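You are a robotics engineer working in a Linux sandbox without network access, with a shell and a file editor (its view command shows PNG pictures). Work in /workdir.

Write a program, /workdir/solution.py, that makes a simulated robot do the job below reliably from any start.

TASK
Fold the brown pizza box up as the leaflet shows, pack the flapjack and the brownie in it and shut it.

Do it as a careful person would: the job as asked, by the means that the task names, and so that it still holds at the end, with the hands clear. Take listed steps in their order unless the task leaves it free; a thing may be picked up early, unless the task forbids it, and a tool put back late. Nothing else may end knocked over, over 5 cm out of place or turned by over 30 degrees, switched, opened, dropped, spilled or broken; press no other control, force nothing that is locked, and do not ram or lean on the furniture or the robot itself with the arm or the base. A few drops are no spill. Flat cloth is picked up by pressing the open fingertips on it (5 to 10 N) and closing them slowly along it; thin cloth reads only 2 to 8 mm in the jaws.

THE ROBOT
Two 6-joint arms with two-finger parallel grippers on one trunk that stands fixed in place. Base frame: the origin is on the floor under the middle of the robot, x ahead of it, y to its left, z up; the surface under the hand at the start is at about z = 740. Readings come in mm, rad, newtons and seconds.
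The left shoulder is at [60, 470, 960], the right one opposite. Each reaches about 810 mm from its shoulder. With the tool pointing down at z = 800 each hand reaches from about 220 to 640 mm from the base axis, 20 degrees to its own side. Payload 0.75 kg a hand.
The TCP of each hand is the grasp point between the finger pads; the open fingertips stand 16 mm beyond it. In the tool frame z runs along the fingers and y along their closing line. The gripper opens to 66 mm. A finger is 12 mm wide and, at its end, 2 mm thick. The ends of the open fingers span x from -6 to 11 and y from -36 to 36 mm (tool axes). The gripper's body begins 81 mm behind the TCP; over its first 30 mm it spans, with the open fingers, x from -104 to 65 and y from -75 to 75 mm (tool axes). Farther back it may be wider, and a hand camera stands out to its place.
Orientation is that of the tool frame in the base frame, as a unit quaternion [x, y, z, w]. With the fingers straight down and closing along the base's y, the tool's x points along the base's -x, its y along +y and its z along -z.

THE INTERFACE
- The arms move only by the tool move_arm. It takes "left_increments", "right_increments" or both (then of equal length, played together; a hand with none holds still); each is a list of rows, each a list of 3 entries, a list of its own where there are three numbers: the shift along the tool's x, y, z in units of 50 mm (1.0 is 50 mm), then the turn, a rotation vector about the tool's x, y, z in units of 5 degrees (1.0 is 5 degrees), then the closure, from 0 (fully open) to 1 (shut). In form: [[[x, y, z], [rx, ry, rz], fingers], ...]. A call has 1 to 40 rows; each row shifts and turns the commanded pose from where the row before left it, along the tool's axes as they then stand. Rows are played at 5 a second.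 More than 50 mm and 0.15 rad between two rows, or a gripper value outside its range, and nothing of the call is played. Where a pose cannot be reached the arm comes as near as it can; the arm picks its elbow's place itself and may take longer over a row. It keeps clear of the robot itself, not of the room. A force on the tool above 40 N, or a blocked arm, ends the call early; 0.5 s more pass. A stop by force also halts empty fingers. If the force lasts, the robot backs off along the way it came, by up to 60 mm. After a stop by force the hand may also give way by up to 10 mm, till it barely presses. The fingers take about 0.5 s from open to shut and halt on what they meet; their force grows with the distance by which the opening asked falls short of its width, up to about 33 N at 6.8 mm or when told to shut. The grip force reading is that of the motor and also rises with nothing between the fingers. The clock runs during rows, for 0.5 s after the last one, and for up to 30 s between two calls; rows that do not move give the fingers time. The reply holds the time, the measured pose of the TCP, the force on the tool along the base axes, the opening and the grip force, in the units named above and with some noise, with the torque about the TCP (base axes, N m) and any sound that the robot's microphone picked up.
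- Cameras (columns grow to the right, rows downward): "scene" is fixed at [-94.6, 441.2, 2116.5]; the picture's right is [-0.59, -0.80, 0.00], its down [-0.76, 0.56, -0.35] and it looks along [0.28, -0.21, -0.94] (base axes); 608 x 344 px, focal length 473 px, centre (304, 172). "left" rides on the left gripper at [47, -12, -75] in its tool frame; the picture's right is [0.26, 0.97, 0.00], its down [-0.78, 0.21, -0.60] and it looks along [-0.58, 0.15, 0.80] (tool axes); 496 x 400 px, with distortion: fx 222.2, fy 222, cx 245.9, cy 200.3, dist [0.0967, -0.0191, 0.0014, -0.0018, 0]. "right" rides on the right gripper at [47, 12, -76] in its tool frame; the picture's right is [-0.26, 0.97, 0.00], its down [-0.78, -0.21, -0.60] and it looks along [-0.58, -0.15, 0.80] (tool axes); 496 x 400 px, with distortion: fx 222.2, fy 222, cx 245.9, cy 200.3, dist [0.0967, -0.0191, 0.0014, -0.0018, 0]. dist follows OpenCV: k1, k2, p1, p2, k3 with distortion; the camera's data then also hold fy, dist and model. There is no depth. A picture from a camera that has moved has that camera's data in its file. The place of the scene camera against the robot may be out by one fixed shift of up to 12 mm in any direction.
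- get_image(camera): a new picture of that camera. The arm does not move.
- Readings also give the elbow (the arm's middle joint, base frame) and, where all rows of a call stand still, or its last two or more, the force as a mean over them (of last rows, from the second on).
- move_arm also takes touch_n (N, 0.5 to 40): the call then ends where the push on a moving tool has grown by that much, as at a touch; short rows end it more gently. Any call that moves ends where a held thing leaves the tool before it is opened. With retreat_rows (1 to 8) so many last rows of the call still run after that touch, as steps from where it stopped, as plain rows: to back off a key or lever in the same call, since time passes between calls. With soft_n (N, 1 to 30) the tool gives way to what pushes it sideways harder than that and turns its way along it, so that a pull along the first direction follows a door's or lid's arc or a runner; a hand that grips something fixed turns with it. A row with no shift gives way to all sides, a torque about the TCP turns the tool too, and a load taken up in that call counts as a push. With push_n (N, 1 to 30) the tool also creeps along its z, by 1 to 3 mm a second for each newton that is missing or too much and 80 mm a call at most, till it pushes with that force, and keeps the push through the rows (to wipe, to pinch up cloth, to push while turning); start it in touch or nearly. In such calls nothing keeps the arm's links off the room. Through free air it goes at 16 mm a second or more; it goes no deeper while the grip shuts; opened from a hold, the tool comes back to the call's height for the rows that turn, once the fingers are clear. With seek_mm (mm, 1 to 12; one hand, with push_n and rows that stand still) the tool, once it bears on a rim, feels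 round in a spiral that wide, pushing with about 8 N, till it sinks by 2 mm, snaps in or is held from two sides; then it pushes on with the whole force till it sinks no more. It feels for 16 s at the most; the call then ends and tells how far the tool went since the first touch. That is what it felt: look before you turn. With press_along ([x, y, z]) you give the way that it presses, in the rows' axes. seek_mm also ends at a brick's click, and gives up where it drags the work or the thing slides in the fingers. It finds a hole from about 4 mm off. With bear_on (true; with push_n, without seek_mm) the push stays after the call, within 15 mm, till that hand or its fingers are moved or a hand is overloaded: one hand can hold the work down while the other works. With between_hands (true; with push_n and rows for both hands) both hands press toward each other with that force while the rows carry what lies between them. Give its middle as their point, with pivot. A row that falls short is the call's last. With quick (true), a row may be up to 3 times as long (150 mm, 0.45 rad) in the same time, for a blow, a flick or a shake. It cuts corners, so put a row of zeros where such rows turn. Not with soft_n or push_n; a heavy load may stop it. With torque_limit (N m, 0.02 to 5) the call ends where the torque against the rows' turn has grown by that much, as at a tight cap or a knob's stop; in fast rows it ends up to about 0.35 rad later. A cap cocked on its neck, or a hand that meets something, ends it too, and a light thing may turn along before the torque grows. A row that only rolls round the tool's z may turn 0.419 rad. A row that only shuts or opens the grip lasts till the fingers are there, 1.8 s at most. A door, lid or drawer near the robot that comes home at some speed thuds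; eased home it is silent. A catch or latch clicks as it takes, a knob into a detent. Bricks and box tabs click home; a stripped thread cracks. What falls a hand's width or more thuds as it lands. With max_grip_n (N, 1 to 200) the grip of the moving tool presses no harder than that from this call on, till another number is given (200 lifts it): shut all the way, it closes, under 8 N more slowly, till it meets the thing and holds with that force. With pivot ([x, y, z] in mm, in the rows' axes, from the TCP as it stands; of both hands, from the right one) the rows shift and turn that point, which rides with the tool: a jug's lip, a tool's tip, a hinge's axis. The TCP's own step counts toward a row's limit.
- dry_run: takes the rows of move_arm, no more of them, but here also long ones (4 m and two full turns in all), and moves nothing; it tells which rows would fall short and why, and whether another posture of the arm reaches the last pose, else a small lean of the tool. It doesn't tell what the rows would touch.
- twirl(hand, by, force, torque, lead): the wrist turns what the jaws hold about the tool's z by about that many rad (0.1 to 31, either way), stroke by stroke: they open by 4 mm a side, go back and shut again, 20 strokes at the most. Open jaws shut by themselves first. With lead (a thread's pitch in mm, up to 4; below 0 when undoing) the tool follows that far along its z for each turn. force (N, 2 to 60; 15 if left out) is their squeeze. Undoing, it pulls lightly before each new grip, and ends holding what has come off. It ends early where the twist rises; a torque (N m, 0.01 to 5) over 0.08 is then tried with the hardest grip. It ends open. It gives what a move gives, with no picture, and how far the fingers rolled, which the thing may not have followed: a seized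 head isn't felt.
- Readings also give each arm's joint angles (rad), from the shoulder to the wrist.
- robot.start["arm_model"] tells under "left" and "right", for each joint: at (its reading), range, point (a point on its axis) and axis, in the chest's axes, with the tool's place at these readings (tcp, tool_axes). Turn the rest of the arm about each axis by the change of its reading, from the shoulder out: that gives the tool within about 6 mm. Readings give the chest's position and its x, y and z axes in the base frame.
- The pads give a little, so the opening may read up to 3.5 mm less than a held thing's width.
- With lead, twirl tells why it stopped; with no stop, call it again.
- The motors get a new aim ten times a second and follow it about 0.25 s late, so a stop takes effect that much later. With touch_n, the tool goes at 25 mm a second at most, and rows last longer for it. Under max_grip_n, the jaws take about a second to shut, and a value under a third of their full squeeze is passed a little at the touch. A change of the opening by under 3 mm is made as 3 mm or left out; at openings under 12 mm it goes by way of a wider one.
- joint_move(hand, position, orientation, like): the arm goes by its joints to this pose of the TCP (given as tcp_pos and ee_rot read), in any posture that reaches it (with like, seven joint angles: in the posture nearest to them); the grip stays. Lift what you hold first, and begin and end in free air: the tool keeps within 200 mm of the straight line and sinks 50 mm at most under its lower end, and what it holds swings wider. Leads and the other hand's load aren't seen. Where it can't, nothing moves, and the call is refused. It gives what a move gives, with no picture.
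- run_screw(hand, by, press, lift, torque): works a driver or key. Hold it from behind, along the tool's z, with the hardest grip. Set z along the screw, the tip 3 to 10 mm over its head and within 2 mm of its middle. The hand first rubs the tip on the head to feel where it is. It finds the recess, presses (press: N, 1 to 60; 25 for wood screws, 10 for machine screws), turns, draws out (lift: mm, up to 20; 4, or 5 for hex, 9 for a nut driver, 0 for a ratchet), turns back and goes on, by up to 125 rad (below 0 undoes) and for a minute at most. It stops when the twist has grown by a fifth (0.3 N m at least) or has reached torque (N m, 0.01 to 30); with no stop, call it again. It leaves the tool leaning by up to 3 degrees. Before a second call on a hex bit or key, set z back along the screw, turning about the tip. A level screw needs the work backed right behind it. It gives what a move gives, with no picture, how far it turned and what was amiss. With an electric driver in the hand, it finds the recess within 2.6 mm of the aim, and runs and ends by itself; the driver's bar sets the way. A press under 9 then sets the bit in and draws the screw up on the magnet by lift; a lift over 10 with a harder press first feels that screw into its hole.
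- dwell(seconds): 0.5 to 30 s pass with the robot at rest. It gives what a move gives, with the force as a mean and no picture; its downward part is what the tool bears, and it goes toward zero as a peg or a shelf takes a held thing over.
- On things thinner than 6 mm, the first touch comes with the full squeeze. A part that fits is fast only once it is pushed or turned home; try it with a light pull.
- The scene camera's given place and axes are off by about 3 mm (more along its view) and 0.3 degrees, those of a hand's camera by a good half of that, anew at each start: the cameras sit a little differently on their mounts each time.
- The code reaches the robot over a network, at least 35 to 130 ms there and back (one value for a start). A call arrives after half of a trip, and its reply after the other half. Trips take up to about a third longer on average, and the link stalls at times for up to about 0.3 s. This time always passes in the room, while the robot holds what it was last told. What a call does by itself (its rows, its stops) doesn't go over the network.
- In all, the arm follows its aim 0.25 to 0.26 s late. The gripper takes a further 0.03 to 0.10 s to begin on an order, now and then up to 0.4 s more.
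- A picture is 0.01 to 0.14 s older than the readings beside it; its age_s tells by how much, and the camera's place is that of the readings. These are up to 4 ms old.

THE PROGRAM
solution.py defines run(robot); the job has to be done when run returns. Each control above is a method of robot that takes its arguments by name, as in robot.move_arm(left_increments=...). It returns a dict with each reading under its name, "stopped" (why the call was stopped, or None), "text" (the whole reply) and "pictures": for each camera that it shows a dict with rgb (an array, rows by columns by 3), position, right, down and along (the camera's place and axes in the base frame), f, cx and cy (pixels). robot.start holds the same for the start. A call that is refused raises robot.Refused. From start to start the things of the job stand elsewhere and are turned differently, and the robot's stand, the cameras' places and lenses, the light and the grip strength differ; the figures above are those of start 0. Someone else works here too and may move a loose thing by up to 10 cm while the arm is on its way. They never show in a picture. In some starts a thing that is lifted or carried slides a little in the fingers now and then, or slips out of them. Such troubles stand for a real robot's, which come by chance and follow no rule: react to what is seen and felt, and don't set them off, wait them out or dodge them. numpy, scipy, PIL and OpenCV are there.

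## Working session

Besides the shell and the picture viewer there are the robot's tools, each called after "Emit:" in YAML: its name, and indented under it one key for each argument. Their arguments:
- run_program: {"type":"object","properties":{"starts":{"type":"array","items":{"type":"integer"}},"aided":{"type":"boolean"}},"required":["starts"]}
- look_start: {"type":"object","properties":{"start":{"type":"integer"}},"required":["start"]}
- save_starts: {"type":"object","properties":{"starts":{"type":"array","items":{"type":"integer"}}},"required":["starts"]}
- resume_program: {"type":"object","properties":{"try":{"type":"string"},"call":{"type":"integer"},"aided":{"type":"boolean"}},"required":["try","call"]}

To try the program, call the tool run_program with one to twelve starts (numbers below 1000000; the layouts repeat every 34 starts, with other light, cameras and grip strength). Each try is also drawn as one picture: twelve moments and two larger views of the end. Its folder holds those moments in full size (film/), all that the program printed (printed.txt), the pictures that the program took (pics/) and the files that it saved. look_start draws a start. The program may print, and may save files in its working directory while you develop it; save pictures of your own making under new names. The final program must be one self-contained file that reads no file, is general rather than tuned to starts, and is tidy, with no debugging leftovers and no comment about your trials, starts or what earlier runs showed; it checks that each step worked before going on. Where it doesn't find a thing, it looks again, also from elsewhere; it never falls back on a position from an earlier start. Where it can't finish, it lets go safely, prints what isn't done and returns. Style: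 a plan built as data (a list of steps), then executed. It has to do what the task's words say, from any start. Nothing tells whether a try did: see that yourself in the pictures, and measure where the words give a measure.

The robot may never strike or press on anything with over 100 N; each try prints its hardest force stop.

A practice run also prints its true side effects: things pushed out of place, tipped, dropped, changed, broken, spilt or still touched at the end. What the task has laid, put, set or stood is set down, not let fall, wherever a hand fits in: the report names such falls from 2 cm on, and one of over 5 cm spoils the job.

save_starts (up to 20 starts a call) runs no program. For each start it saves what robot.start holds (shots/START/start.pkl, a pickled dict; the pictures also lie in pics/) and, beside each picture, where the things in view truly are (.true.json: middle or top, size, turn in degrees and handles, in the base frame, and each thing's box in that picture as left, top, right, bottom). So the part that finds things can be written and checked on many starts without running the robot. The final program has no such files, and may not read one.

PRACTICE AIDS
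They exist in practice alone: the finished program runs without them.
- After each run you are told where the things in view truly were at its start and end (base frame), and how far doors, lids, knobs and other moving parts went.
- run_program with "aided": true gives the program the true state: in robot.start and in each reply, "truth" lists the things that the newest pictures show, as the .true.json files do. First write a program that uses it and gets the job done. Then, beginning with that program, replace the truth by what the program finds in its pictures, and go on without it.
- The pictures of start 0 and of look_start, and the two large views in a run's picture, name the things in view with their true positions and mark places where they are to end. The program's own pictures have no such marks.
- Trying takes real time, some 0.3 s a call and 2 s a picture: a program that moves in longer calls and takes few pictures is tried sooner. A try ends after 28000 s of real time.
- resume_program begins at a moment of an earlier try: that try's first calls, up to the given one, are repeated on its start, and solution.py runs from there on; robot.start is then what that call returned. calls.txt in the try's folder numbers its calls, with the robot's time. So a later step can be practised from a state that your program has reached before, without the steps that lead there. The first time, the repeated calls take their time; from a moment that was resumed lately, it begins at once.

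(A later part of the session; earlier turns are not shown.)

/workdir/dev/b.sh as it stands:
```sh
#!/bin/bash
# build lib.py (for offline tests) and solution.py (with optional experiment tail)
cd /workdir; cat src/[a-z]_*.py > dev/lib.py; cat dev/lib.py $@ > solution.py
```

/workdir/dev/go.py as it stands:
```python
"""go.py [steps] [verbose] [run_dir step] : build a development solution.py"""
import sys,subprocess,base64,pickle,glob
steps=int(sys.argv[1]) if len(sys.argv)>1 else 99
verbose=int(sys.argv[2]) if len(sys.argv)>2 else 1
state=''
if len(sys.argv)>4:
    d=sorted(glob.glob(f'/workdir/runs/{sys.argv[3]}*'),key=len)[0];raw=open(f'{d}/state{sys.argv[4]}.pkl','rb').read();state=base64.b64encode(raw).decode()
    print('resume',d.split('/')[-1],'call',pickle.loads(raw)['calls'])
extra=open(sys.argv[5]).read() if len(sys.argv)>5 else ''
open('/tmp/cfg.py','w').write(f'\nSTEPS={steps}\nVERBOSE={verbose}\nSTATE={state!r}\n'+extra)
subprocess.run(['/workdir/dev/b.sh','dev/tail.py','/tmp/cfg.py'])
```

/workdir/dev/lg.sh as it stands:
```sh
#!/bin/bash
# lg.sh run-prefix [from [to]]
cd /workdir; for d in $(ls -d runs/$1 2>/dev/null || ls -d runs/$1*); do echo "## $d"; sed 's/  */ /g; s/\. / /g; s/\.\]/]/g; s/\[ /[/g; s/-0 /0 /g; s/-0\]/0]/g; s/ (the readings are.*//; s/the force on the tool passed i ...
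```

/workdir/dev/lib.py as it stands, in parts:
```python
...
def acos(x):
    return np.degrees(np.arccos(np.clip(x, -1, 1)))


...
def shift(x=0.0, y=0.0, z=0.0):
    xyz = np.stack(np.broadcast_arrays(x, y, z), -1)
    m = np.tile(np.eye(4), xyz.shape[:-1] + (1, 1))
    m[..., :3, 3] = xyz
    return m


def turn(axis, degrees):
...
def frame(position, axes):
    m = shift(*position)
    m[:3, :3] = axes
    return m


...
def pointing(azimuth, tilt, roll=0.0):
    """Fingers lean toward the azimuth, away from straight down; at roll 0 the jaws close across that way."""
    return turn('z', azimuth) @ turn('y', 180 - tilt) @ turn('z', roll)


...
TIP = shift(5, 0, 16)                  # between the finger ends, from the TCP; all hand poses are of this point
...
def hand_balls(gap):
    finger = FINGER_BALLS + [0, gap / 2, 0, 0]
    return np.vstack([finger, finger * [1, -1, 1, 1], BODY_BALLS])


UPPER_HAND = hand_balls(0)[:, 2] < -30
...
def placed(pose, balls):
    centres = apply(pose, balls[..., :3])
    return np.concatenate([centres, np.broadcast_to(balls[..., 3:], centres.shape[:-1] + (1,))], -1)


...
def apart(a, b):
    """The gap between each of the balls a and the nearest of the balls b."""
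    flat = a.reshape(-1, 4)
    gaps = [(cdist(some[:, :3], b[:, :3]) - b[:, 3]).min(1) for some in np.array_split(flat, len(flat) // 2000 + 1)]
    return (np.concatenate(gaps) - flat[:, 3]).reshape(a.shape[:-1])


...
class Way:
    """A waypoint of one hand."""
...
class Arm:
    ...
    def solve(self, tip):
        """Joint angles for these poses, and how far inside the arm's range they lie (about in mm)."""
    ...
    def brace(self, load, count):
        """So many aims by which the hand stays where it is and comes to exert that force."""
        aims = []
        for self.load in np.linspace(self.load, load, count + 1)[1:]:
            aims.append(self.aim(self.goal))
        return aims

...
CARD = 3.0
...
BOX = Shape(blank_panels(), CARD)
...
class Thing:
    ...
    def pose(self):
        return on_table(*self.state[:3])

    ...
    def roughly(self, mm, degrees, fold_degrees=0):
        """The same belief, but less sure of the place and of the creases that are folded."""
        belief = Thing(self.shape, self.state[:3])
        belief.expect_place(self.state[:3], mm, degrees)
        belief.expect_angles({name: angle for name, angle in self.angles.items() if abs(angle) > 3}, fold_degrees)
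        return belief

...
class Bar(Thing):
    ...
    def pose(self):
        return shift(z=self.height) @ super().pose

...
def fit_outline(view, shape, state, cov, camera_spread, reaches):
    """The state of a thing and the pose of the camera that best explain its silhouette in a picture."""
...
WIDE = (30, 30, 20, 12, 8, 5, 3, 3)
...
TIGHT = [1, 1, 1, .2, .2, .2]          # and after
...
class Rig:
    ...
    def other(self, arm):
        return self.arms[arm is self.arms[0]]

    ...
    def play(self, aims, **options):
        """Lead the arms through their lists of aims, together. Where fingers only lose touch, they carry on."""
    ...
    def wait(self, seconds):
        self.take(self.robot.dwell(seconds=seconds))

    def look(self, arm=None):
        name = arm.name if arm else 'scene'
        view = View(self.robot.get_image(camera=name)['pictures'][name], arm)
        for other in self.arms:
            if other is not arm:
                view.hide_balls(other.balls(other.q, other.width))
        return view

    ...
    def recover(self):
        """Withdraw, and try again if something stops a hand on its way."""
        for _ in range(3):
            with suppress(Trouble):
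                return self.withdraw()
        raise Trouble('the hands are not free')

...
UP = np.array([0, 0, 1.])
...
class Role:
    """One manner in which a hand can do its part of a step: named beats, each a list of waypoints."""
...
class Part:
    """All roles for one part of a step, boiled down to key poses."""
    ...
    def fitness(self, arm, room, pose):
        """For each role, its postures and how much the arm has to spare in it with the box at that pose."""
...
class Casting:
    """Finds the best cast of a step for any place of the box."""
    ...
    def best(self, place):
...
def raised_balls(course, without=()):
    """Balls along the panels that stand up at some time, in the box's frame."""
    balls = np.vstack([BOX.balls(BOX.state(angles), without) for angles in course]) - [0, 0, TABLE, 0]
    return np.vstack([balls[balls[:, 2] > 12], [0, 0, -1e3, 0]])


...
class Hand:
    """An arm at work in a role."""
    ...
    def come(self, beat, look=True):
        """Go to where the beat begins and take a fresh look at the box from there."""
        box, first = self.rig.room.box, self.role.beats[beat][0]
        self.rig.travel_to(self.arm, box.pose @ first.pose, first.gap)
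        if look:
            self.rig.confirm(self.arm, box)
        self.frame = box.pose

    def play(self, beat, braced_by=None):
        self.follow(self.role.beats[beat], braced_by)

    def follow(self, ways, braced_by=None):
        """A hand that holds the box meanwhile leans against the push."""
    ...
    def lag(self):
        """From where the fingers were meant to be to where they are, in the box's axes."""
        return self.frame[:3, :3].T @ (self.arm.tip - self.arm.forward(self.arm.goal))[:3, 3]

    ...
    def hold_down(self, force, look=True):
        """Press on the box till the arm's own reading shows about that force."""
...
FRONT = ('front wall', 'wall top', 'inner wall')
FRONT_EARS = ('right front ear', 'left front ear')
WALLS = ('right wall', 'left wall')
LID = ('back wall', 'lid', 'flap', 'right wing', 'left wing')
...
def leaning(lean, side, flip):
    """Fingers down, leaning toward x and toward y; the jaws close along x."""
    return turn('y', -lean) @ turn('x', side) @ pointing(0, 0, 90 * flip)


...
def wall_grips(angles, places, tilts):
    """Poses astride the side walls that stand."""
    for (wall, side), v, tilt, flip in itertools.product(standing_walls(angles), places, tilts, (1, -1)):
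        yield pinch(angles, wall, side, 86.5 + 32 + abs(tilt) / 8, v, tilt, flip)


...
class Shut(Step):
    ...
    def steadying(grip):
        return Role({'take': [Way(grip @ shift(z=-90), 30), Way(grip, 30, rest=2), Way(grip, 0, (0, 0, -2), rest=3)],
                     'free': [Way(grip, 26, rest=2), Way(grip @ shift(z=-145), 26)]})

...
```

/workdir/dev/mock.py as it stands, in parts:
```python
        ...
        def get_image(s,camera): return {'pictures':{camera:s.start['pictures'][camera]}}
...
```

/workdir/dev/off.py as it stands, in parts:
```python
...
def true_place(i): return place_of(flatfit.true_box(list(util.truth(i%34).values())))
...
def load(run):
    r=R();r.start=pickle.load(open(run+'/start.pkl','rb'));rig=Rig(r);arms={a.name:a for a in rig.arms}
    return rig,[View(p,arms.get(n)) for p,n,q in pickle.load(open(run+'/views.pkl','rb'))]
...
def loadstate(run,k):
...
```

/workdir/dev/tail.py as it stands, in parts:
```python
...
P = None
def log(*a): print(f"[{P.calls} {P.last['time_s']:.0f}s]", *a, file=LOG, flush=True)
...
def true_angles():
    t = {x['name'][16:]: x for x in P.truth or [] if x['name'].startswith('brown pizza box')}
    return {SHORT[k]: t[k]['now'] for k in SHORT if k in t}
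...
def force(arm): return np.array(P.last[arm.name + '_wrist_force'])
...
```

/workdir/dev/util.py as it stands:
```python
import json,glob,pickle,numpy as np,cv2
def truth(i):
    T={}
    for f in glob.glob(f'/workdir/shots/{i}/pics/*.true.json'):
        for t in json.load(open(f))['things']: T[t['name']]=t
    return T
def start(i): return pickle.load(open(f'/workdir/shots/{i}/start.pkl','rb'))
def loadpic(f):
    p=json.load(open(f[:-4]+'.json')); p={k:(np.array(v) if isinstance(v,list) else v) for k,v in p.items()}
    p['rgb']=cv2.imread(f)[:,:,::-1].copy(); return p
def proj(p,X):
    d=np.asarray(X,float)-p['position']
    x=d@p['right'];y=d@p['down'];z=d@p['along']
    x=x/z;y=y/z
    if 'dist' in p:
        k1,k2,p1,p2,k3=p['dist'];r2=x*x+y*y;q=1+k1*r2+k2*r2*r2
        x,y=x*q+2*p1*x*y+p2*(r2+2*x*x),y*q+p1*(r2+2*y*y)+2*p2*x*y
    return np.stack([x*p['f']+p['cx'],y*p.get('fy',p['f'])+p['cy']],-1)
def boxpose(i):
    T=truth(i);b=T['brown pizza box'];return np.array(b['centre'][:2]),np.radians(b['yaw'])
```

```bash
cd /workdir; cat > /tmp/x1.py <<'E'
def leads(arm):
    return arm.solve(arm.seat @ arm.sent @ TIP)[0] + arm.offset - arm.q
def seen(rig, arm):
    b = rig.room.box.roughly(15, 3); fit = fit_outline(rig.look(arm), BOX, b.state, b.cov, TIGHT, WIDE[2:])
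    return np.r_[fit.state[:3], fit.hits]
def carry_out(rig, stations, plan):
    np.set_printoptions(precision=1)
    step = plan[0]; box = rig.room.box
    c = Casting(rig, step, box.angles); cast = c.best(box.state[:3]); arm = rig.other(cast.arm); part = c.helps[0]
    def stance(r):
        p = r.beats['hold'][-1].pose; return round(acos(-p[2, 2])), np.round(p[2, :2], 1), p[:2, 3]
    log('cast', stance(cast.roles[1]))
    q, spare = part.fitness(arm, rig.room, box.pose); roles = [cast.roles[1]]; kinds = set()
    for k in np.argsort(-spare):
        s = stance(part.roles[k]); kind = (s[0], *s[1])
        if spare[k] > 3 and kind not in kinds and len(roles) < 6: kinds.add(kind); roles.append(part.roles[k])
    for role in roles:
        h = Hand(rig, arm, role); log(stance(role))
        def say(t): log(f'   {t} lag{h.lag} F{h.frame[:3,:3].T @ force(arm)} lead{leads(arm)} seen{seen(rig, arm)}', true_place())
        try:
            h.come('hold'); say('hover'); h.hold_down(28, False); say('held'); z = arm.load[2]
            for u in (8, -8):
                rig.play({arm: arm.brace(np.r_[u * box.pose[:2, 0], z], 2)}); say(f'lean {u}')
            rig.wait(2); say('later')
            h.play('let go')
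        except Trouble as t: log(t); rig.recover()
E
python3 dev/go.py 1 0 065_start1 90 /tmp/x1.py
```

```text
resume 065_start1 call 57
```

Emit:
resume_program:
  try: "065_start1"
  call: 57
  aided: true

```text
start 1: the program ran to its end; ended at 298 s after 96 calls; force stops 0; side effects: none; picture: runs/066_start1/film.png
truly, at the start (base frame, mm): brown pizza box middle [353.0, 118.0, 741.0], turned 39.0 degrees; flapjack middle [399.0, -146.0, 748.0], turned -160.0 degrees; brown pizza box inside top [352.0, 120.0, 743.0], turned 39.0 degrees; brownie middle [634.0, 119.0, 748.0], turned 34.0 degrees; brown pizza box right side middle [442.0, 191.0, 741.0], turned to -0.0 degrees (shut 90.0, open 0.0); brown pizza box right back ear middle [368.0, 282.0, 741.0], turned to 0.0 degrees (shut 90.0, open 0.0); brown pizza box back wall middle [277.0, 211.0, 741.0], turned to -0.0 degrees (shut 90.0, open 0.0); brown pizza box left front ear middle [338.0, -46.0, 741.0], turned to -0.0 degrees (shut 90.0, open 0.0); brown pizza box right front ear middle [517.0, 100.0, 741.0], turned to -0.0 degrees (shut 90.0, open 0.0); brown pizza box right lid wing middle [283.0, 369.0, 741.0], turned to 0.0 degrees (shut 90.0, open 0.0); brown pizza box left side middle [264.0, 45.0, 741.0], turned to 0.0 degrees (shut 90.0, open 0.0); brown pizza box front wall middle [429.0, 25.0, 741.0], turned to -0.0 degrees (shut 90.0, open 0.0); brown pizza box left back ear middle [190.0, 137.0, 741.0], turned to 0.0 degrees (shut 90.0, open 0.0); brown pizza box lid middle [205.0, 301.0, 741.0], turned to 0.0 degrees (shut 90.0, open 0.0); leaflet middle [513.0, 435.0, 873.0], turned -45.0 degrees; brown pizza box wall top middle [449.0, 0.0, 741.0],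 turned to -0.0 degrees (shut 90.0, open 0.0)
truly, at the end (base frame, mm): brown pizza box middle [415.0, 42.0, 742.0], turned 34.0 degrees; flapjack middle [289.0, 681.0, 748.0], turned -150.0 degrees; brown pizza box inside top [414.0, 44.0, 743.0], turned 34.0 degrees; brownie middle [634.0, 119.0, 748.0], turned 34.0 degrees; brown pizza box left side middle [320.0, -22.0, 742.0], turned to 0.0 degrees (shut 90.0, open 0.0); brown pizza box front wall middle [483.0, -57.0, 742.0], turned to 0.0 degrees (shut 90.0, open 0.0); brown pizza box left front ear middle [386.0, -120.0, 742.0], turned to 0.0 degrees (shut 90.0, open 0.0); brown pizza box back wall middle [348.0, 142.0, 741.0], turned to -0.0 degrees (shut 90.0, open 0.0); brown pizza box left back ear middle [254.0, 75.0, 742.0], turned to 0.0 degrees (shut 90.0, open 0.0); brown pizza box wall top middle [501.0, -84.0, 742.0], turned to -0.0 degrees (shut 90.0, open 0.0); brown pizza box right side middle [511.0, 107.0, 742.0], turned to 0.0 degrees (shut 90.0, open 0.0); brown pizza box inner wall middle [518.0, -110.0, 742.0], turned to -0.0 degrees (shut 90.0, open 0.0); brown pizza box right front ear middle [576.0, 9.0, 742.0], turned to 0.0 degrees (shut 90.0, open 0.0); brown pizza box right back ear middle [445.0, 204.0, 742.0], turned to 0.0 degrees (shut 90.0, open 0.0); brown pizza box lid middle [284.0, 237.0, 741.0], turned to 0.0 degrees (shut 90.0, open 0.0); brown pizza box left lid wing middle [195.0, 182.0, 742.0], turned to 0.0 degrees (shut 90.0, open 0.0)
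truly, parts that move: brown pizza box right side turns from 90 (shut) to 0 (open) degrees: -0 at the start, -0 to -0 on the way, 0 at the end; brown pizza box right back ear turns from 90 (shut) to 0 (open) degrees: 0 at the start, 0 to 0 on the way, 0 at the end; brown pizza box back wall turns from 90 (shut) to 0 (open) degrees: -0 at the start, -0 to -0 on the way, -0 at the end; brown pizza box left front ear turns from 90 (shut) to 0 (open) degrees: -0 at the start, -0 to -0 on the way, 0 at the end; brown pizza box right front ear turns from 90 (shut) to 0 (open) degrees: -0 at the start, -0 to -0 on the way, 0 at the end; brown pizza box right lid wing turns from 90 (shut) to 0 (open) degrees: 0 at the start, 0 to 0 on the way, 0 at the end; brown pizza box left side turns from 90 (shut) to 0 (open) degrees: 0 at the start, 0 to 0 on the way, 0 at the end; brown pizza box front wall turns from 90 (shut) to 0 (open) degrees: -0 at the start, -0 to -0 on the way, 0 at the end
```

```bash
cd /workdir; W=260 dev/lg.sh 066
```

```text
## runs/066_start1
[57 177s] == 0 fold up the right wall
[57 177s] cast (50, array([-0.8, 0 ]), array([-53.5, 0 ]))
[57 177s] (50, array([-0.8, 0 ]), array([-53.5, 0 ]))
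[60 182s] hover lag[0 0 0] F[-3.4 -0.1 0.2] lead[0.2 -0.5 -1.2 0.4 -0.1 -0.3] seen[416.2 46 34.2 94 ] [415 41.8 33.9]
[66 189s] held lag[-4.1 -0.4 -0.2] F[2.5 0.7 27.6] lead[0.3 2.7 0.6 -3.1 -1 0.8] seen[412.1 49.1 33.4 34 ] [415 41.8 33.9]
[68 190s] lean 8 lag[3 -10.5 0 ] F[-2.3 -0.6 23.3] lead[0.2 2.3 0 -2.6 -1.1 0.4] seen[413.6 47 33.4 33 ] [415 41.8 33.9]
[70 192s] lean -8 lag[-11.2 9.3 -0.1] F[2.9 -0.3 30.9] lead[0.5 3.1 1.1 -3.4 -0.8 0.4] seen[412.6 48.9 33.6 31 ] [415 41.8 33.9]
[72 194s] later lag[-11.7 9.6 -0.2] F[2.5 0.6 31.7] lead[0.5 3.1 1 -3.8 -0.8 0.5] seen[411.8 49.5 33.6 32 ] [415 41.8 33.9]
[73 197s] (15, array([-0.3, 0 ]), array([-28.5, 0 ]))
[76 201s] hover lag[0 0 0] F[1.4 0.8 -1.5] lead[0.2 -2.3 -1.3 -0.2 -0.2 0.3] seen[415.9 45.4 34.3 45 ] [415 41.8 33.9]
[82 209s] held lag[-2.7 -0.6 0 ] F[-2.8 -2.2 27 ] lead[0.1 2.2 1.3 0.2 0.1 0.2] seen[416 45.6 34.2 0 ] [415.4 42.4 34.2]
[84 210s] lean 8 lag[-2.6 -0.5 0 ] F[-12 -1.1 25.4] lead[-1.1 1.6 1.1 -0.2 -1 0.3] seen[416 45.6 34.2 0 ] [415.4 42.4 34.2]
[86 211s] lean -8 lag[-2.7 -0.8 -0.1] F[0.3 -2 32.6] lead[1.2 2.3 2.6 0.5 0.3 0.3] seen[416 45.6 34.2 0 ] [415.4 42.4 34.2]
[88 214s] later lag[-2.7 -0.7 0 ] F[1.4 -2.5 30.7] lead[1.2 2.3 2.7 0.6 0.1 0.3] seen[416 45.6 34.2 0 ] [415.4 42.4 34.2]
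[89 216s] (15, array([0 , -0.3]), array([-28.5, 0 ]))
[92 219s] hover lag[0 0 0] F[4 1.9 -1.8] lead[0.2 -2.2 0 -0.2 -0.2 -0.3] seen[416.7 45.5 34.1 54 ] [415.2 42.6 34.1]
[96 224s] held lag[-0.9 -2.5 0 ] F[-10 -4.2 26.6] lead[-0.1 1.7 0.8 0.1 0 -0.2] seen[420.2 48.3 34.5 11 ] [416.4 44.4 34.2]
[98 226s] lean 8 lag[1.2 -2 0.2] F[-10.9 -2.2 22.3] lead[-1.2 1.1 0.5 -0.2 -0.6 -0.3] seen[422.3 49.7 34.4 11 ] [418.4 46.4 34.2]
[100 227s] lean -8 lag[1.7 -2.2 0.2] F[3.2 -1.2 25.4] lead[1.1 1.9 1.8 0.7 1.1 -0.1] seen[422.5 49.8 34.4 11 ] [418.6 46.8 34.4]
[102 229s] later lag[1.6 -2.1 0.2] F[4.3 -0.1 24.3] lead[1.1 1.9 1.8 0.7 1.1 -0.2] seen[422.4 49.7 34.4 11 ] [418.6 46.8 34.4]
[103 232s] (15, array([0.3, 0 ]), array([-28.5, 0 ]))
[106 235s] hover lag[0 0 0] F[4.8 2.3 -1 ] lead[-0.2 -2.2 0 0.1 -0.2 -0.3] seen[420.1 47 34.3 11 ] [417.6 45.6 34.2]
[112 242s] held lag[-2 -2.5 0.1] F[1.5 0.1 22.3] lead[-0.2 2.4 1.5 0.3 0.9 -0.1] seen[416.4 45.8 34.1 0 ] [418.4 46 34.3]
[114 244s] lean 8 lag[-1.9 -2.5 0.1] F[-3.5 2.3 20.7] lead[-1.3 2 0.8 0 0.1 -0.2] seen[416.4 45.8 34.1 0 ] [418.4 46 34.3]
[116 244s] lean -8 lag[-2.1 -2.7 0 ] F[11.2 1.4 26.5] lead[1 2.8 2.1 0.7 1.7 -0.2] seen[416.4 45.8 34.1 0 ] [418.4 46 34.3]
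[118 247s] later lag[-2.2 -2.7 0 ] F[12.4 3 25.8] lead[1 2.8 2 0.7 1.8 -0.2] seen[416.4 45.8 34.1 0 ] [417.6 46 34.3]
[119 250s] (15, array([0 , 0.3]), array([-28.5, 0 ]))
[124 264s] hover lag[0 0 0] F[-2.6 -1.6 -0.4] lead[-0.2 -0.5 -1.3 0.2 0.1 0.3] seen[421 47.3 34.1 50 ] [417.4 44.8 34.1]
[129 270s] held lag[-2.1 -3.1 0 ] F[-6.5 -2.7 28.6] lead[0 2.9 0.5 0.5 0.6 0 ] seen[420.8 47.4 34 0 ] [417.4 45 34.3]
[131 271s] lean 8 lag[-1.9 -3 0 ] F[-12.8 -2.6 29 ] lead[-1.1 2.5 -0.3 -0.2 0 0.2] seen[420.8 47.4 34 0 ] [417.4 45 34.3]
[133 272s] lean -8 lag[-2 -3.2 -0.1] F[0 -2.8 28.2] lead[1.2 3.3 1.2 0.5 1.4 -0.1] seen[420.8 47.4 34 0 ] [417.4 45.2 34.1]
[135 275s] later lag[-2 -3.2 -0.1] F[0.5 -2.9 27.9] lead[1.2 3.3 1.2 0.5 1.4 -0.1] seen[420.8 47.4 34 0 ] [417.4 45.2 34.1]
[136 277s] (33, array([-0.5, 0 ]), array([-53.5, 0 ]))
[139 283s] hover lag[0 0 0] F[0.9 -0.5 0.5] lead[-0.2 -0.5 0 0.3 0.2 -0.3] seen[418.6 48.1 34 61 ] [417.4 44.8 34.1]
[145 291s] held lag[2.1 -0.3 0 ] F[5.4 0.2 25.5] lead[0.3 2.9 1.4 -2.4 0.6 0.5] seen[418.8 47.1 33.8 21 ] [417.4 44.8 34.1]
[147 292s] lean 8 lag[2.1 -0.2 0 ] F[0.8 1.4 25.5] lead[-0.8 2.5 0.7 -2.3 -0.3 0.3] seen[419.1 46.7 33.8 22 ] [417.4 44.8 34.1]
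[149 293s] lean -8 lag[1.9 -0.4 0 ] F[12.2 0.8 28.4] lead[1.5 3.1 1.7 -2.8 1.5 0.8] seen[418.3 47 33.9 22 ] [417 44.4 34 ]
[151 296s] later lag[1.2 -0.3 0.2] F[10.8 0.2 27.3] lead[1.5 3.1 1.8 -2.6 1.3 0.6] seen[418.4 47 33.9 23 ] [416.6 44.2 34.1]
[153 298s] end 
```

```bash
cd /workdir; cat > /tmp/x1.py <<'E'
def carry_out(rig, stations, plan):
    np.set_printoptions(precision=1)
    box = rig.room.box; arm = rig.arms[1]
    for tilt, roll, gap in ((38, 0, 0), (42, 0, 0), (46, 0, 0), (33, 90, 0), (40, 90, 0), (40, 45, 0), (33, 180, 0), (45, 0, 66), (38, 0, 66)):
        roles = []
        for azimuth, u in itertools.product(range(0, 360, 15), (-50, -20)):
            above, near, on = (shift(u, 0, z) @ pointing(azimuth, tilt, roll) for z in (50, CARD + 9, CARD))
            roles.append(Role({'hold': [Way(above, gap), Way(near, gap), Way(on, gap, -3 * UP, pace=3), Way(on, gap, -12 * UP, rest=2)], 'let go': [Way(on, gap, -6 * UP), Way(near, gap, pace=5), Way(above, gap)]}))
        part = Part(roles, [{}], ())
        if not part.roles: log(tilt, roll, 'no role'); continue
        q, spare = part.fitness(arm, rig.room, box.pose)
        if spare.max() <= 0: log(tilt, roll, 'no reach'); continue
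        h = Hand(rig, arm, part.roles[spare.argmax()])
        try:
            h.hold_down(25, False); z = arm.load[2]; out = []
            for u, v in ((0, 0), (9, 0), (-9, 0), (0, 9), (0, -9)):
                rig.play({arm: arm.brace(np.r_[box.pose[:2, :2] @ [u, v], z], 2)}); out.append(h.lag[:2])
            log(tilt, roll, gap, *(o - out[0] for o in out[1:]), true_place(), force(arm))
            h.play('let go')
        except Trouble as t: log(t); rig.recover()
E
python3 dev/go.py 1 0 065_start1 90 /tmp/x1.py
```

```text
resume 065_start1 call 57
```

Emit:
resume_program:
  try: "065_start1"
  call: 57
  aided: true

```text
start 1: the program ran to its end; ended at 313 s after 99 calls; force stops 0; side effects: none; picture: runs/067_start1/film.png
truly, at the start (base frame, mm): brown pizza box middle [353.0, 118.0, 741.0], turned 39.0 degrees; flapjack middle [399.0, -146.0, 748.0], turned -160.0 degrees; brown pizza box inside top [352.0, 120.0, 743.0], turned 39.0 degrees; brownie middle [634.0, 119.0, 748.0], turned 34.0 degrees; brown pizza box right side middle [442.0, 191.0, 741.0], turned to -0.0 degrees (shut 90.0, open 0.0); brown pizza box right back ear middle [368.0, 282.0, 741.0], turned to 0.0 degrees (shut 90.0, open 0.0); brown pizza box back wall middle [277.0, 211.0, 741.0], turned to -0.0 degrees (shut 90.0, open 0.0); brown pizza box left front ear middle [338.0, -46.0, 741.0], turned to -0.0 degrees (shut 90.0, open 0.0); brown pizza box right front ear middle [517.0, 100.0, 741.0], turned to -0.0 degrees (shut 90.0, open 0.0); brown pizza box right lid wing middle [283.0, 369.0, 741.0], turned to 0.0 degrees (shut 90.0, open 0.0); brown pizza box left side middle [264.0, 45.0, 741.0], turned to 0.0 degrees (shut 90.0, open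 0.0); brown pizza box front wall middle [429.0, 25.0, 741.0], turned to -0.0 degrees (shut 90.0, open 0.0); brown pizza box left back ear middle [190.0, 137.0, 741.0], turned to 0.0 degrees (shut 90.0, open 0.0); brown pizza box lid middle [205.0, 301.0, 741.0], turned to 0.0 degrees (shut 90.0, open 0.0); leaflet middle [513.0, 435.0, 873.0], turned -45.0 degrees; brown pizza box wall top middle [449.0, 0.0, 741.0], turned to -0.0 degrees (shut 90.0, open 0.0)
truly, at the end (base frame, mm): brown pizza box middle [412.0, 39.0, 742.0], turned 34.0 degrees; flapjack middle [289.0, 681.0, 748.0], turned -150.0 degrees; brown pizza box inside top [411.0, 40.0, 743.0], turned 34.0 degrees; brownie middle [634.0, 119.0, 748.0], turned 34.0 degrees; brown pizza box left side middle [316.0, -25.0, 742.0], turned to 0.0 degrees (shut 90.0, open 0.0); brown pizza box front wall middle [479.0, -61.0, 742.0], turned to 0.0 degrees (shut 90.0, open 0.0); brown pizza box left front ear middle [382.0, -123.0, 742.0], turned to 0.0 degrees (shut 90.0, open 0.0); brown pizza box back wall middle [345.0, 139.0, 741.0], turned to -0.0 degrees (shut 90.0, open 0.0); brown pizza box left back ear middle [251.0, 73.0, 742.0], turned to 0.0 degrees (shut 90.0, open 0.0); brown pizza box wall top middle [497.0, -88.0, 742.0], turned to -0.0 degrees (shut 90.0, open 0.0); brown pizza box right side middle [508.0, 103.0, 742.0], turned to 0.0 degrees (shut 90.0, open 0.0); brown pizza box inner wall middle [514.0, -114.0, 742.0], turned to -0.0 degrees (shut 90.0, open 0.0); brown pizza box right front ear middle [573.0, 5.0, 742.0], turned to 0.0 degrees (shut 90.0, open 0.0); brown pizza box right back ear middle [443.0, 200.0, 742.0], turned to 0.1 degrees (shut 90.0, open 0.0); brown pizza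 box lid middle [282.0, 235.0, 741.0], turned to 0.0 degrees (shut 90.0, open 0.0); brown pizza box left lid wing middle [193.0, 180.0, 742.0], turned to 0.0 degrees (shut 90.0, open 0.0)
truly, parts that move: brown pizza box right side turns from 90 (shut) to 0 (open) degrees: -0 at the start, -0 to -0 on the way, 0 at the end; brown pizza box right back ear turns from 90 (shut) to 0 (open) degrees: 0 at the start, 0 to 0.1 on the way, 0.1 at the end; brown pizza box back wall turns from 90 (shut) to 0 (open) degrees: -0 at the start, -0 to -0 on the way, -0 at the end; brown pizza box left front ear turns from 90 (shut) to 0 (open) degrees: -0 at the start, -0 to -0 on the way, 0 at the end; brown pizza box right front ear turns from 90 (shut) to 0 (open) degrees: -0 at the start, -0 to -0 on the way, 0 at the end; brown pizza box right lid wing turns from 90 (shut) to 0 (open) degrees: 0 at the start, 0 to 0 on the way, 0 at the end; brown pizza box left side turns from 90 (shut) to 0 (open) degrees: 0 at the start, 0 to 0 on the way, 0 at the end; brown pizza box front wall turns from 90 (shut) to 0 (open) degrees: -0 at the start, -0 to -0 on the way, 0 at the end
```

```bash
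cd /workdir; W=260 dev/lg.sh 067; for s in 3 24; do W=140 dev/lg.sh 064_start$s | sed -n '/== 14/,$p'; done
```

```text
## runs/067_start1
[57 177s] == 0 fold up the right wall
[67 192s] 38 0 0 [0 0.1] [0 -0.1] [-0.1 0 ] [-0.6 -0.1] [415.4 42.2 34.1] [-0.4 10.2 22.8]
[78 206s] 42 0 0 [0.1 0.2] [-0.1 -0.1] [-0.2 0 ] [-0.2 0 ] [414.6 41.2 34.1] [-1 9.6 26.3]
[88 218s] 46 0 0 [8.8 -13.9] [-5.8 8.6] [-11.5 25.6] [13.4 -30 ] [414 39.2 33.9] [0.1 -0.7 25 ]
[99 234s] 33 90 0 [0.6 0 ] [0.9 -0.3] [0.9 0 ] [0.9 0 ] [415.2 41 33.9] [-3.2 4.1 22.8]
[110 248s] 40 90 0 [0.1 0.1] [-0.1 -0.1] [-0.1 0 ] [0 0.1] [415 40.2 33.9] [-3.5 7.8 26.1]
[121 262s] 40 45 0 [0.2 0.1] [-0.1 -0.1] [-0.1 0 ] [-0.1 0 ] [415 40 33.8] [-3.4 5.8 22.1]
[132 279s] 33 180 0 [0.1 0 ] [-1.1 -0.4] [-1.2 -0.3] [-1.2 -0.3] [414.2 40.2 34 ] [-3.4 7.4 25 ]
[143 297s] 45 0 66 [0.1 0.1] [-0.3 -0.2] [-0.3 -0.1] [-0.3 -0.1] [414 40 33.8] [-2.9 8.7 25.7]
[154 311s] 38 0 66 [0.1 0 ] [-1.8 -0.8] [-2.3 -0.8] [-2.2 -0.7] [413 39.4 33.8] [-4.6 6.9 26.2]
[156 312s] end x=412 y=39
[401 1190s] == 14 shut the lid
[401 1190s] cast left spare 8 at [398 0 -6]
[403 1196s] r confirm err [0 1 0] rb:93/88 lb:91/86 FW:93/90 WT:66/82 BW:22/25 
[404 1199s] r take lag[0 3 5] F[-3 -4 7] w2 
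[406 1212s] l raise lag[3 4 2] F[-2 2 1] w0 lb=90 BW=90 LID=41 y=3 bx=397 by=-26
[408 1219s] r free lag[0 0 0] F[2 1 -1] w26 x=395 bx=394
[409 1221s] l lower lag[-1 0 2] F[0 -1 2] w0 LID=62
[411 1229s] r catch lag[-3 -2 -4] F[0 1 2] w66 LID=68 FL=75
[412 1232s] l block lag[1 3 0] F[-2 2 1] w0 FL=65
[413 1236s] r tuck lag[0 23 38] F[-6 -8 24] w67 BW=85 LID=67 FL=58 x=398 fx=406 fy=39 bx=397
[414 1237s] STOPPED stopped in row 4 (right hand): force at 41 N
[414 1237s] > stops so far: 1, the hardest at 41 N
[414 1237s] TROUBLE in play: stopped in row 4 (right hand): force at 41 N
[418 1247s] sync left [-2 -1 -10 1 -2 0]
[421 1255s] inspect err [0 -1 0] LS:93/91 rb:93/89 lb:91/88 FW:92/90 WT:65/82 IW:100/97 BW:43/49 LID:46/41 FL:64/61 lw:86/90 | lb=88 BW=49 L
[421 1255s] cast left spare 8 at [399 2 -6]
[423 1260s] r confirm err [0 1 0] LS:93/91 rb:93/89 lb:91/88 FW:92/90 WT:65/82 IW:100/97 BW:43/49 LID:46/41 FL:64/61 lw:86/90 
[424 1264s] r take lag[1 3 5] F[-4 -4 6] w2 
[425 1270s] sync left [-9 4 1 0 0 -1]
[426 1274s] l raise lag[1 -1 7] F[-1 0 -1] w0 BW=81 LID=56
[428 1282s] r free lag[0 1 0] F[2 1 -1] w26 IW=97 bx=397
[429 1283s] l lower lag[-2 -3 3] F[0 -1 1] w0 BW=85 LID=70 rw=89
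[431 1291s] r catch lag[-4 -2 -5] F[0 0 2] w66 BW=88 LID=73 FL=68
[432 1294s] l block lag[4 2 2] F[-2 3 0] w0 lb=90 BW=90 LID=70 FL=72
[433 1297s] r tuck lag[-4 1 -2] F[-1 -1 1] w66 LID=80 FL=96 x=396 y=-1 fy=35 by=-30
[434 1299s] r press lag[-5 -2 -4] F[-1 -1 7] w66 LID=93 FL=87
[436 1309s] r off lag[0 0 0] F[0 -1 -2] w66 BW=89
[437 1311s] l leave lag[-1 -3 2] F[-1 0 -2] w0 
[444 1329s] inspect err [0 0 1] rf:87/90 FW:93/90 WT:64/83 IW:100/96 BW:84/88 lw:86/89 | 
[444 1329s] ALL DONE
[445 1329s] end 
[428 1258s] == 14 shut the lid
[428 1258s] cast left spare 11 at [441 -25 -7]
[430 1263s] r confirm err [1 0 0] WT:64/80 
[431 1266s] r take lag[2 3 0] F[-3 -2 5] w2 
[433 1279s] l raise lag[17 15 17] F[-9 14 11] w0 rb=90 BW=90 LID=28 x=451 y=-40 fx=460 fy=-6 bx=447 by=-68
[435 1287s] r free lag[2 0 -1] F[3 2 -2] w26 lb=90 LID=30 FL=51 x=433 y=-53 yaw=-10 fx=445 fy=-18 fyaw=80 bx=427 by=-80 byaw=80
[436 1289s] l lower lag[2 1 3] F[1 0 3] w0 LID=49
[438 1295s] r catch lag[3 9 8] F[1 1 10] w66 BW=88 LID=56 FL=62
[439 1298s] l block lag[-1 0 0] F[-3 2 1] w0 
[440 1302s] r tuck lag[4 37 53] F[-4 -1 26] w66 LID=46
[441 1304s] STOPPED stopped in row 4 (right hand): force at 42 N
[441 1304s] > stops so far: 2, the hardest at 42 N
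[441 1304s] TROUBLE in play: stopped in row 4 (right hand): force at 42 N
[449 1323s] inspect err [2 2 0] lb:86/89 WT:64/80 | rb=88 BW=46 LID=31
[449 1323s] cast left spare 10 at [435 -52 -11]
[451 1328s] r confirm err [1 0 0] lb:86/89 WT:64/80 
[452 1332s] r take lag[2 4 1] F[-1 -4 3] w2 
[454 1342s] l raise lag[11 11 11] F[-8 11 7] w0 BW=74 LID=54 FL=44 x=438 y=-59 fx=450 fy=-24 bx=432 by=-85
[456 1349s] r free lag[1 3 -2] F[3 1 -2] w26 BW=77 FL=51 rw=93 x=431 y=-64 yaw=-14 fx=445 fy=-29 fyaw=76 bx=423 by=-90 byaw=76
[457 1351s] l lower lag[0 -1 3] F[0 -1 1] w0 rb=90 BW=89 LID=60
[459 1357s] r catch lag[2 1 0] F[0 0 2] w66 BW=86 LID=75 FL=80 y=-61 fy=-27 by=-88
[460 1361s] l block lag[-2 -2 3] F[-3 2 0] w0 
[461 1364s] r tuck lag[1 3 2] F[-2 -1 1] w66 LID=81 FL=94
[462 1366s] r press lag[0 0 -4] F[2 0 2] w66 BW=89 LID=93 FL=87
[464 1376s] r off lag[2 2 4] F[0 -1 -2] w66 
[465 1377s] l leave lag[1 -1 3] F[-1 0 -2] w0 
[472 1394s] inspect err [-1 2 0] LS:95/91 WT:64/80 | 
[472 1394s] ALL DONE
[473 1394s] end 
```

```bash
cd /workdir; for s in 12 3 24; do W=150 dev/lg.sh 064_start$s | sed -n '/== 8/,/== 11/p' | grep -E "==|finger|inspect|back|bend" ; done
```

```text
[256 724s] == 8 fold up the right wing
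[274 765s] inspect err [-4 2 1] rb:93/88 lb:92/87 rw:0/8 | 
[286 794s] finger [67 15] F[10 -1 -1] 
[288 802s] l bend lag[0 1 -5] F[3 0 3] w22 rw=163 x=411
[288 802s] finger [164 36] F[3 0 3] 
[289 809s] finger [166 37] F[2 0 4] rw=166
[290 812s] l back lag[-1 0 -3] F[0 0 -1] w44 rw=98
[297 833s] inspect err [-4 0 1] rb:93/88 lb:92/87 | 
[297 833s] == 9 fold up the left wing
[307 857s] inspect err [-5 0 1] rb:93/88 lb:92/87 WT:78/80 | 
[319 883s] finger [34 49] F[-14 -1 3] 
[321 891s] r bend lag[3 1 2] F[-3 -3 3] w22 lw=155
[321 891s] finger [155 41] F[-3 -3 3] 
[322 898s] finger [156 41] F[-3 -1 3] 
[323 901s] r back lag[6 1 3] F[0 0 -2] w44 lw=92
[329 920s] inspect err [-3 0 1] rb:93/88 lb:92/87 WT:78/80 | 
[329 920s] == 10 fold up the flap
[340 943s] finger [40 50] F[-3 14 6] 
[342 950s] l bend lag[-2 2 -2] F[-2 4 2] w22 FL=106
[342 950s] finger [104 35] F[-2 4 2] 
[343 952s] finger [105 35] F[-1 5 1] FL=108
[344 959s] finger [109 36] F[-1 4 1] FL=111
[345 962s] l back lag[-2 1 -1] F[-1 0 -1] w44 FL=65
[351 978s] inspect err [-4 0 1] rb:93/88 lb:92/87 WT:78/80 | 
[351 978s] == 11 raise the lid
[244 738s] == 8 fold up the right wing
[255 766s] finger [75 25] F[7 2 1] 
[257 774s] l bend lag[0 0 0] F[2 -1 3] w22 rw=156
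[257 774s] finger [156 37] F[2 -1 3] 
[258 781s] finger [158 38] F[2 -1 2] rw=158
[259 784s] l back lag[-1 -1 2] F[0 1 -2] w44 rw=93
[265 802s] inspect err [1 3 0] rb:92/88 lb:90/86 WT:68/82 | 
[265 802s] == 9 fold up the left wing
[275 827s] inspect err [1 2 0] rb:92/88 lb:91/86 WT:67/82 | 
[286 855s] finger [34 49] F[-13 3 2] 
[288 863s] r bend lag[2 -1 -2] F[-3 -3 4] w22 lw=160
[288 863s] finger [159 39] F[-4 -3 4] 
[289 870s] finger [160 39] F[-3 -1 3] 
[290 873s] r back lag[5 -1 0] F[1 0 -2] w44 lw=95
[296 891s] inspect err [1 2 0] rb:92/88 lb:91/86 WT:67/82 | 
[296 891s] == 10 fold up the flap
[307 915s] finger [52 49] F[-1 12 8] 
[309 923s] l bend lag[1 -1 0] F[-5 4 2] w22 FL=109
[309 923s] finger [108 38] F[-4 4 2] 
[310 931s] finger [110 38] F[-2 4 1] FL=111
[311 933s] l back lag[1 0 1] F[0 -1 -1] w44 FL=64
[320 956s] inspect err [3 2 0] rb:93/88 lb:91/86 WT:67/82 | 
[320 956s] == 11 raise the lid
[245 746s] == 8 fold up the right wing
[255 771s] inspect err [1 1 0] lb:86/89 WT:67/80 | 
[265 798s] finger [68 18] F[8 -1 0] 
[267 806s] l bend lag[-1 1 -2] F[3 0 4] w22 rw=158
[267 806s] finger [158 38] F[3 0 4] 
[268 813s] finger [162 38] F[2 0 4] rw=161
[269 816s] l back lag[1 2 2] F[0 0 -2] w44 rw=95
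[275 834s] inspect err [3 1 0] lb:85/89 WT:67/80 | 
[275 834s] == 9 fold up the left wing
[286 861s] finger [29 50] F[-14 -1 1] 
[294 881s] inspect err [0 1 0] lb:85/89 WT:67/80 lw:0/9 | 
[305 908s] finger [84 31] F[-6 -2 3] 
[307 916s] r bend lag[-5 -6 -7] F[-6 -4 4] w22 lw=165
[307 916s] finger [163 30] F[-5 -5 4] 
[308 924s] finger [165 31] F[-3 -3 3] 
[309 926s] r back lag[1 -6 -2] F[0 1 -1] w44 lw=98
[315 944s] inspect err [1 0 0] lb:85/89 WT:67/80 | 
[315 944s] == 10 fold up the flap
[326 968s] finger [51 48] F[-2 12 8] 
[328 976s] l bend lag[-2 0 0] F[-3 4 3] w22 FL=107
[328 976s] finger [106 38] F[-3 4 3] 
[329 984s] finger [109 38] F[-2 4 1] FL=109
[330 986s] l back lag[-1 1 -1] F[0 1 -2] w44 FL=63
[336 1002s] inspect err [1 1 0] lb:85/89 WT:67/80 | 
[336 1002s] == 11 raise the lid
```

```bash
cd /workdir; W=175 dev/lg.sh 064_start3 | sed -n '/== 11/,/== 14/p'; W=175 dev/lg.sh 064_start12 | sed -n '/== 14/,$p'
```

```text
[320 956s] == 11 raise the lid
[320 956s] slide [401 -121 -4] -> [400 0 -3]
[322 964s] r confirm err [2 2 0] rb:93/88 lb:91/86 WT:67/82 
[323 967s] r take lag[-2 3 0] F[0 2 -2] w2 x=397
[326 972s] r leave lag[2 3 3] F[0 0 -1] w30 x=399 y=-6
[326 972s] slid to [400 0 -3] 
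[330 986s] inspect err [0 3 0] rb:93/88 lb:91/86 WT:67/82 | 
[330 986s] cast left spare 16 at [399 -3 -4]
[332 993s] r confirm err [-1 3 0] rb:93/88 lb:91/86 WT:67/82 
[333 996s] r hold lag[1 -3 0] F[-3 -3 21] w0 
[333 996s] held F[-3 -3 21] load[0 0 -12] 
[335 1001s] l confirm err [1 3 0] rb:93/88 lb:91/86 WT:67/82 
[336 1004s] l take lag[0 0 0] F[-3 0 0] w2 lw=90
[337 1010s] l swing lag[-1 0 1] F[-5 4 -1] w2 BW=72 LID=6
[339 1022s] l back lag[1 -1 1] F[0 0 -1] w30 lb=88 BW=26
[340 1024s] r let go lag[4 -3 0] F[-1 -1 -1] w0 
[345 1038s] inspect err [1 3 0] rb:93/89 lb:91/88 WT:67/82 | LID=-1
[345 1038s] == 12 pack the flapjack
[345 1038s] cast right spare 17 at [401 -3 -4]
[347 1047s] r confirm [319 -400 -90] 
[349 1048s] r confirm [319 -400 -90] 
[352 1054s] took w50.2 f4.2 fy=-403 fz=783
[357 1070s] laid lb=86 x=398 y=1 yaw=-7 fx=404 fy=37 fz=751 fyaw=-95
[361 1085s] inspect err [0 1 0] rb:93/88 lb:92/86 WT:67/82 | 
[364 1093s] == 13 pack the brownie
[367 1100s] r confirm [611 -188 45] 
[369 1111s] nudge to [622 -164 81] bx=630 by=-163 byaw=-122
[373 1119s] seek_bar [632 -159 59] 
[376 1124s] r confirm [636 -162 59] 
[378 1132s] nudge to [634 -180 79] bx=625 by=-180 byaw=-111
[382 1140s] seek_bar [627 -176 70] 
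[382 1140s] cast right spare 10 at [398 2 -6]
[384 1150s] r confirm [626 -176 70] 
[386 1151s] r confirm [625 -176 69] 
[389 1158s] took w44.6 f5.4 bx=622 bz=779
[394 1167s] laid bx=395 by=-28 bz=751 byaw=-97
[398 1182s] inspect err [0 -1 0] rb:93/88 lb:91/86 FW:93/90 WT:66/82 BW:22/25 | 
[401 1190s] == 14 shut the lid
[428 1183s] == 14 shut the lid
[428 1183s] cast left spare 9 at [399 -4 0]
[430 1188s] r confirm err [-6 -3 1] rb:93/88 lb:92/84 FW:92/90 WT:73/80 BW:22/25 
[431 1191s] r take lag[2 -1 -2] F[-1 -2 2] w2 x=408 fx=411 bx=413
[433 1204s] l raise lag[12 8 10] F[-6 11 6] w0 RS=88 rb=90 BW=90 LID=36 FL=49 x=415 y=-7 fx=418 fy=26 bx=418 by=-38
[435 1211s] r free lag[-2 -2 -5] F[3 1 -2] w26 lb=90 FL=52 x=404 y=-14 yaw=-2 fx=407 fy=19 bx=407 by=-46
[436 1213s] l lower lag[2 -1 4] F[0 1 2] w0 LID=59
[438 1220s] r catch lag[-1 -1 0] F[0 0 1] w66 BW=87 LID=72 FL=82
[439 1223s] l block lag[1 0 3] F[-3 3 1] w0 
[440 1226s] r tuck lag[-2 2 0] F[-2 -2 2] w66 LID=80 FL=94
[441 1228s] r press lag[-5 -1 -5] F[1 2 3] w66 BW=89 LID=93 FL=87
[443 1238s] r off lag[-1 1 3] F[0 0 -2] w66 
[444 1239s] l leave lag[3 1 2] F[0 -1 -2] w0 
[451 1257s] inspect err [-7 -2 1] LS:93/90 rf:87/90 FW:93/90 WT:73/80 BW:85/88 | 
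[451 1257s] ALL DONE
[452 1257s] end 
```

```bash
cd /workdir; dev/b.sh; cat > /tmp/t.py <<'E'
from off import *
rig,plan=loadstate('064_start12',14);step=plan[0];angles=rig.room.box.angles
for upto in ((90,45),(90,35)):
  course=[angles|c for c in step.course[:2]]+[angles|dict(zip(('back wall','lid'),upto))]
  obs=raised_balls(course,WALLS)
  for v in (-60,-45,-30):
    out=[]
    for tilt in (20,30,38,45,55):
      for g in list(wall_grips(angles,(v,),(tilt,)))[:2]:
        r=step.steadying(g);ways=r.beats['take']+r.beats['free']
        b=np.array([placed(w.pose,hand_balls(w.gap)) for w in ways])
        out.append(f"{tilt}{'cam' if g[2,0]>0 else 'hou'} {apart(b,obs).min():.0f}/{apart(b,raised_balls(course,WALLS+LID)).min():.0f}/{(b@[0,0,1,-1])[...,UPPER_HAND].min():.0f}")
    print(upto,v,*out,sep=' | ')
E
./py /tmp/t.py
```

```text
(90, 45) | -60 | 20hou -18/6/64 | 20cam -8/-1/61 | 30hou -7/2/63 | 30cam -9/-3/58 | 38hou -1/-1/61 | 38cam -5/-5/54 | 45hou -2/-2/58 | 45cam -7/-7/34 | 55hou -5/-5/43 | 55cam -6/-6/6
(90, 45) | -45 | 20hou -27/16/64 | 20cam -19/7/61 | 30hou -12/9/63 | 30cam -5/-0/58 | 38hou -6/4/61 | 38cam -7/-5/54 | 45hou -1/-0/58 | 45cam -10/-10/34 | 55hou -7/-7/43 | 55cam -14/-14/6
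(90, 45) | -30 | 20hou -28/29/64 | 20cam -13/19/61 | 30hou -18/22/63 | 30cam -17/12/58 | 38hou -12/16/61 | 38cam -4/6/54 | 45hou -9/11/58 | 45cam -3/1/34 | 55hou 2/4/43 | 55cam -6/-6/6
(90, 35) | -60 | 20hou -28/6/64 | 20cam -2/-1/61 | 30hou -15/2/63 | 30cam -3/-3/58 | 38hou -7/-1/61 | 38cam -5/-5/54 | 45hou -2/-2/58 | 45cam -7/-7/34 | 55hou -5/-5/43 | 55cam -6/-6/6
(90, 35) | -45 | 20hou -30/16/64 | 20cam -17/7/61 | 30hou -20/9/63 | 30cam -0/-0/58 | 38hou -11/4/61 | 38cam -5/-5/54 | 45hou -5/-0/58 | 45cam -10/-10/34 | 55hou -7/-7/43 | 55cam -14/-14/6
(90, 35) | -30 | 20hou -28/29/64 | 20cam -19/19/61 | 30hou -25/22/63 | 30cam -12/12/58 | 38hou -15/16/61 | 38cam 3/6/54 | 45hou -11/11/58 | 45cam 1/1/34 | 55hou 2/4/43 | 55cam -6/-6/6
```

```bash
cd /workdir; cat > /tmp/t.py <<'E'
from off import *
rig,plan=loadstate('064_start12',14);step=plan[0];angles=rig.room.box.angles
for upto in ((90,30),(90,24)):
  course=[angles|c for c in step.course[:2]]+[angles|dict(zip(('back wall','lid'),upto))]
  obs=raised_balls(course,WALLS)
  def show(name,ways,obs):
    b=np.array([placed(w.pose,hand_balls(w.gap)) for w in ways])
    return f"{name} {apart(b,obs).min():.0f}/{(b@[0,0,1,-1])[...,UPPER_HAND].min():.0f}"
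  for v in (-45,-30):
    out=[]
    for tilt in (30,38,45,55):
      for g in list(wall_grips(angles,(v,),(tilt,)))[:2]:
        r=step.steadying(g);out.append(show(f"{tilt}{'cam' if g[2,0]>0 else 'hou'}",r.beats['take']+r.beats['free'],obs))
    print(upto,v,*out,sep=' | ')
  obs=raised_balls(course,FRONT+FRONT_EARS)
  for u in (0,25):
    out=[]
    for side in (0,15,30,45):
      for flip in (1,-1):
        g=shift(u,-88,34)@turn('z',90)@leaning(0,side,flip)
        if side and g[0,2]>0: g=shift(u,-88,34)@turn('z',90)@leaning(0,-side,flip)
        ways=[Way(g,30),Way(shift(z=35)@g,30),Way(shift(0,-60,40)@g,30)]
        out.append(show(f"{side}{'cam' if g[2,0]>0 else 'hou'}",ways,obs))
    print(upto,'front',u,*out,sep=' | ')
E
./py /tmp/t.py
```

```text
(90, 30) | -45 | 30hou -21/63 | 30cam -0/58 | 38hou -14/61 | 38cam -5/54 | 45hou -0/58 | 45cam -10/34 | 55hou -7/43 | 55cam -14/6
(90, 30) | -30 | 30hou -24/63 | 30cam -1/58 | 38hou -17/61 | 38cam 6/54 | 45hou -11/58 | 45cam 1/34 | 55hou 4/43 | 55cam -6/6
(90, 30) | front | 0 | 0hou -4/63 | 0hou -4/63 | 15cam -2/60 | 15hou -6/63 | 30cam -20/54 | 30hou -10/59 | 45cam -16/29 | 45hou -16/53
(90, 30) | front | 25 | 0hou -4/63 | 0hou -4/63 | 15cam -14/60 | 15hou -5/63 | 30cam -17/54 | 30hou -15/59 | 45cam -2/29 | 45hou -11/53
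(90, 24) | -45 | 30hou -15/63 | 30cam -0/58 | 38hou -4/61 | 38cam -5/54 | 45hou -0/58 | 45cam -10/34 | 55hou -7/43 | 55cam -14/6
(90, 24) | -30 | 30hou -19/63 | 30cam 12/58 | 38hou -13/61 | 38cam 6/54 | 45hou 2/58 | 45cam 1/34 | 55hou 4/43 | 55cam -6/6
(90, 24) | front | 0 | 0hou 7/63 | 0hou 7/63 | 15cam 3/60 | 15hou 4/63 | 30cam -4/54 | 30hou -3/59 | 45cam -0/29 | 45hou -6/53
(90, 24) | front | 25 | 0hou 6/63 | 0hou 6/63 | 15cam -9/60 | 15hou -2/63 | 30cam -9/54 | 30hou -6/59 | 45cam -2/29 | 45hou -2/53
```

```bash
cd /workdir; cat > /tmp/x1.py <<'E'
old_play = Hand.play
def ang(): return ' '.join(f'{k}={v:.1f}' for k, v in true_angles().items() if k in ('BW', 'LID', 'FL', 'rw', 'lw', 'RS', 'LS', 'rb', 'lb'))
def fine(h, beat, braced_by=None):
    if beat not in ('block', 'tuck', 'catch'): old_play(h, beat, braced_by); return log(ang())
    for k, way in enumerate(h.role.beats[beat]):
        h.follow([way], braced_by)
        log(f'   {h.arm.name[0]} {beat}{k} lag{h.lag} F{h.frame[:3, :3].T @ force(h.arm)} w{h.arm.width:.0f}', ang(), (braced_by.lag, h.frame[:3, :3].T @ force(braced_by.arm)) if braced_by else '')
        if beat == 'tuck' and h.lag[2] > 12:
            for c in ('scene', 'left', 'right'): P.get_image(camera=c)
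            raise SystemError
Hand.play = fine
E
python3 dev/go.py 1 0 064_start3 14 /tmp/x1.py
```

```text
resume 064_start3 call 401
```

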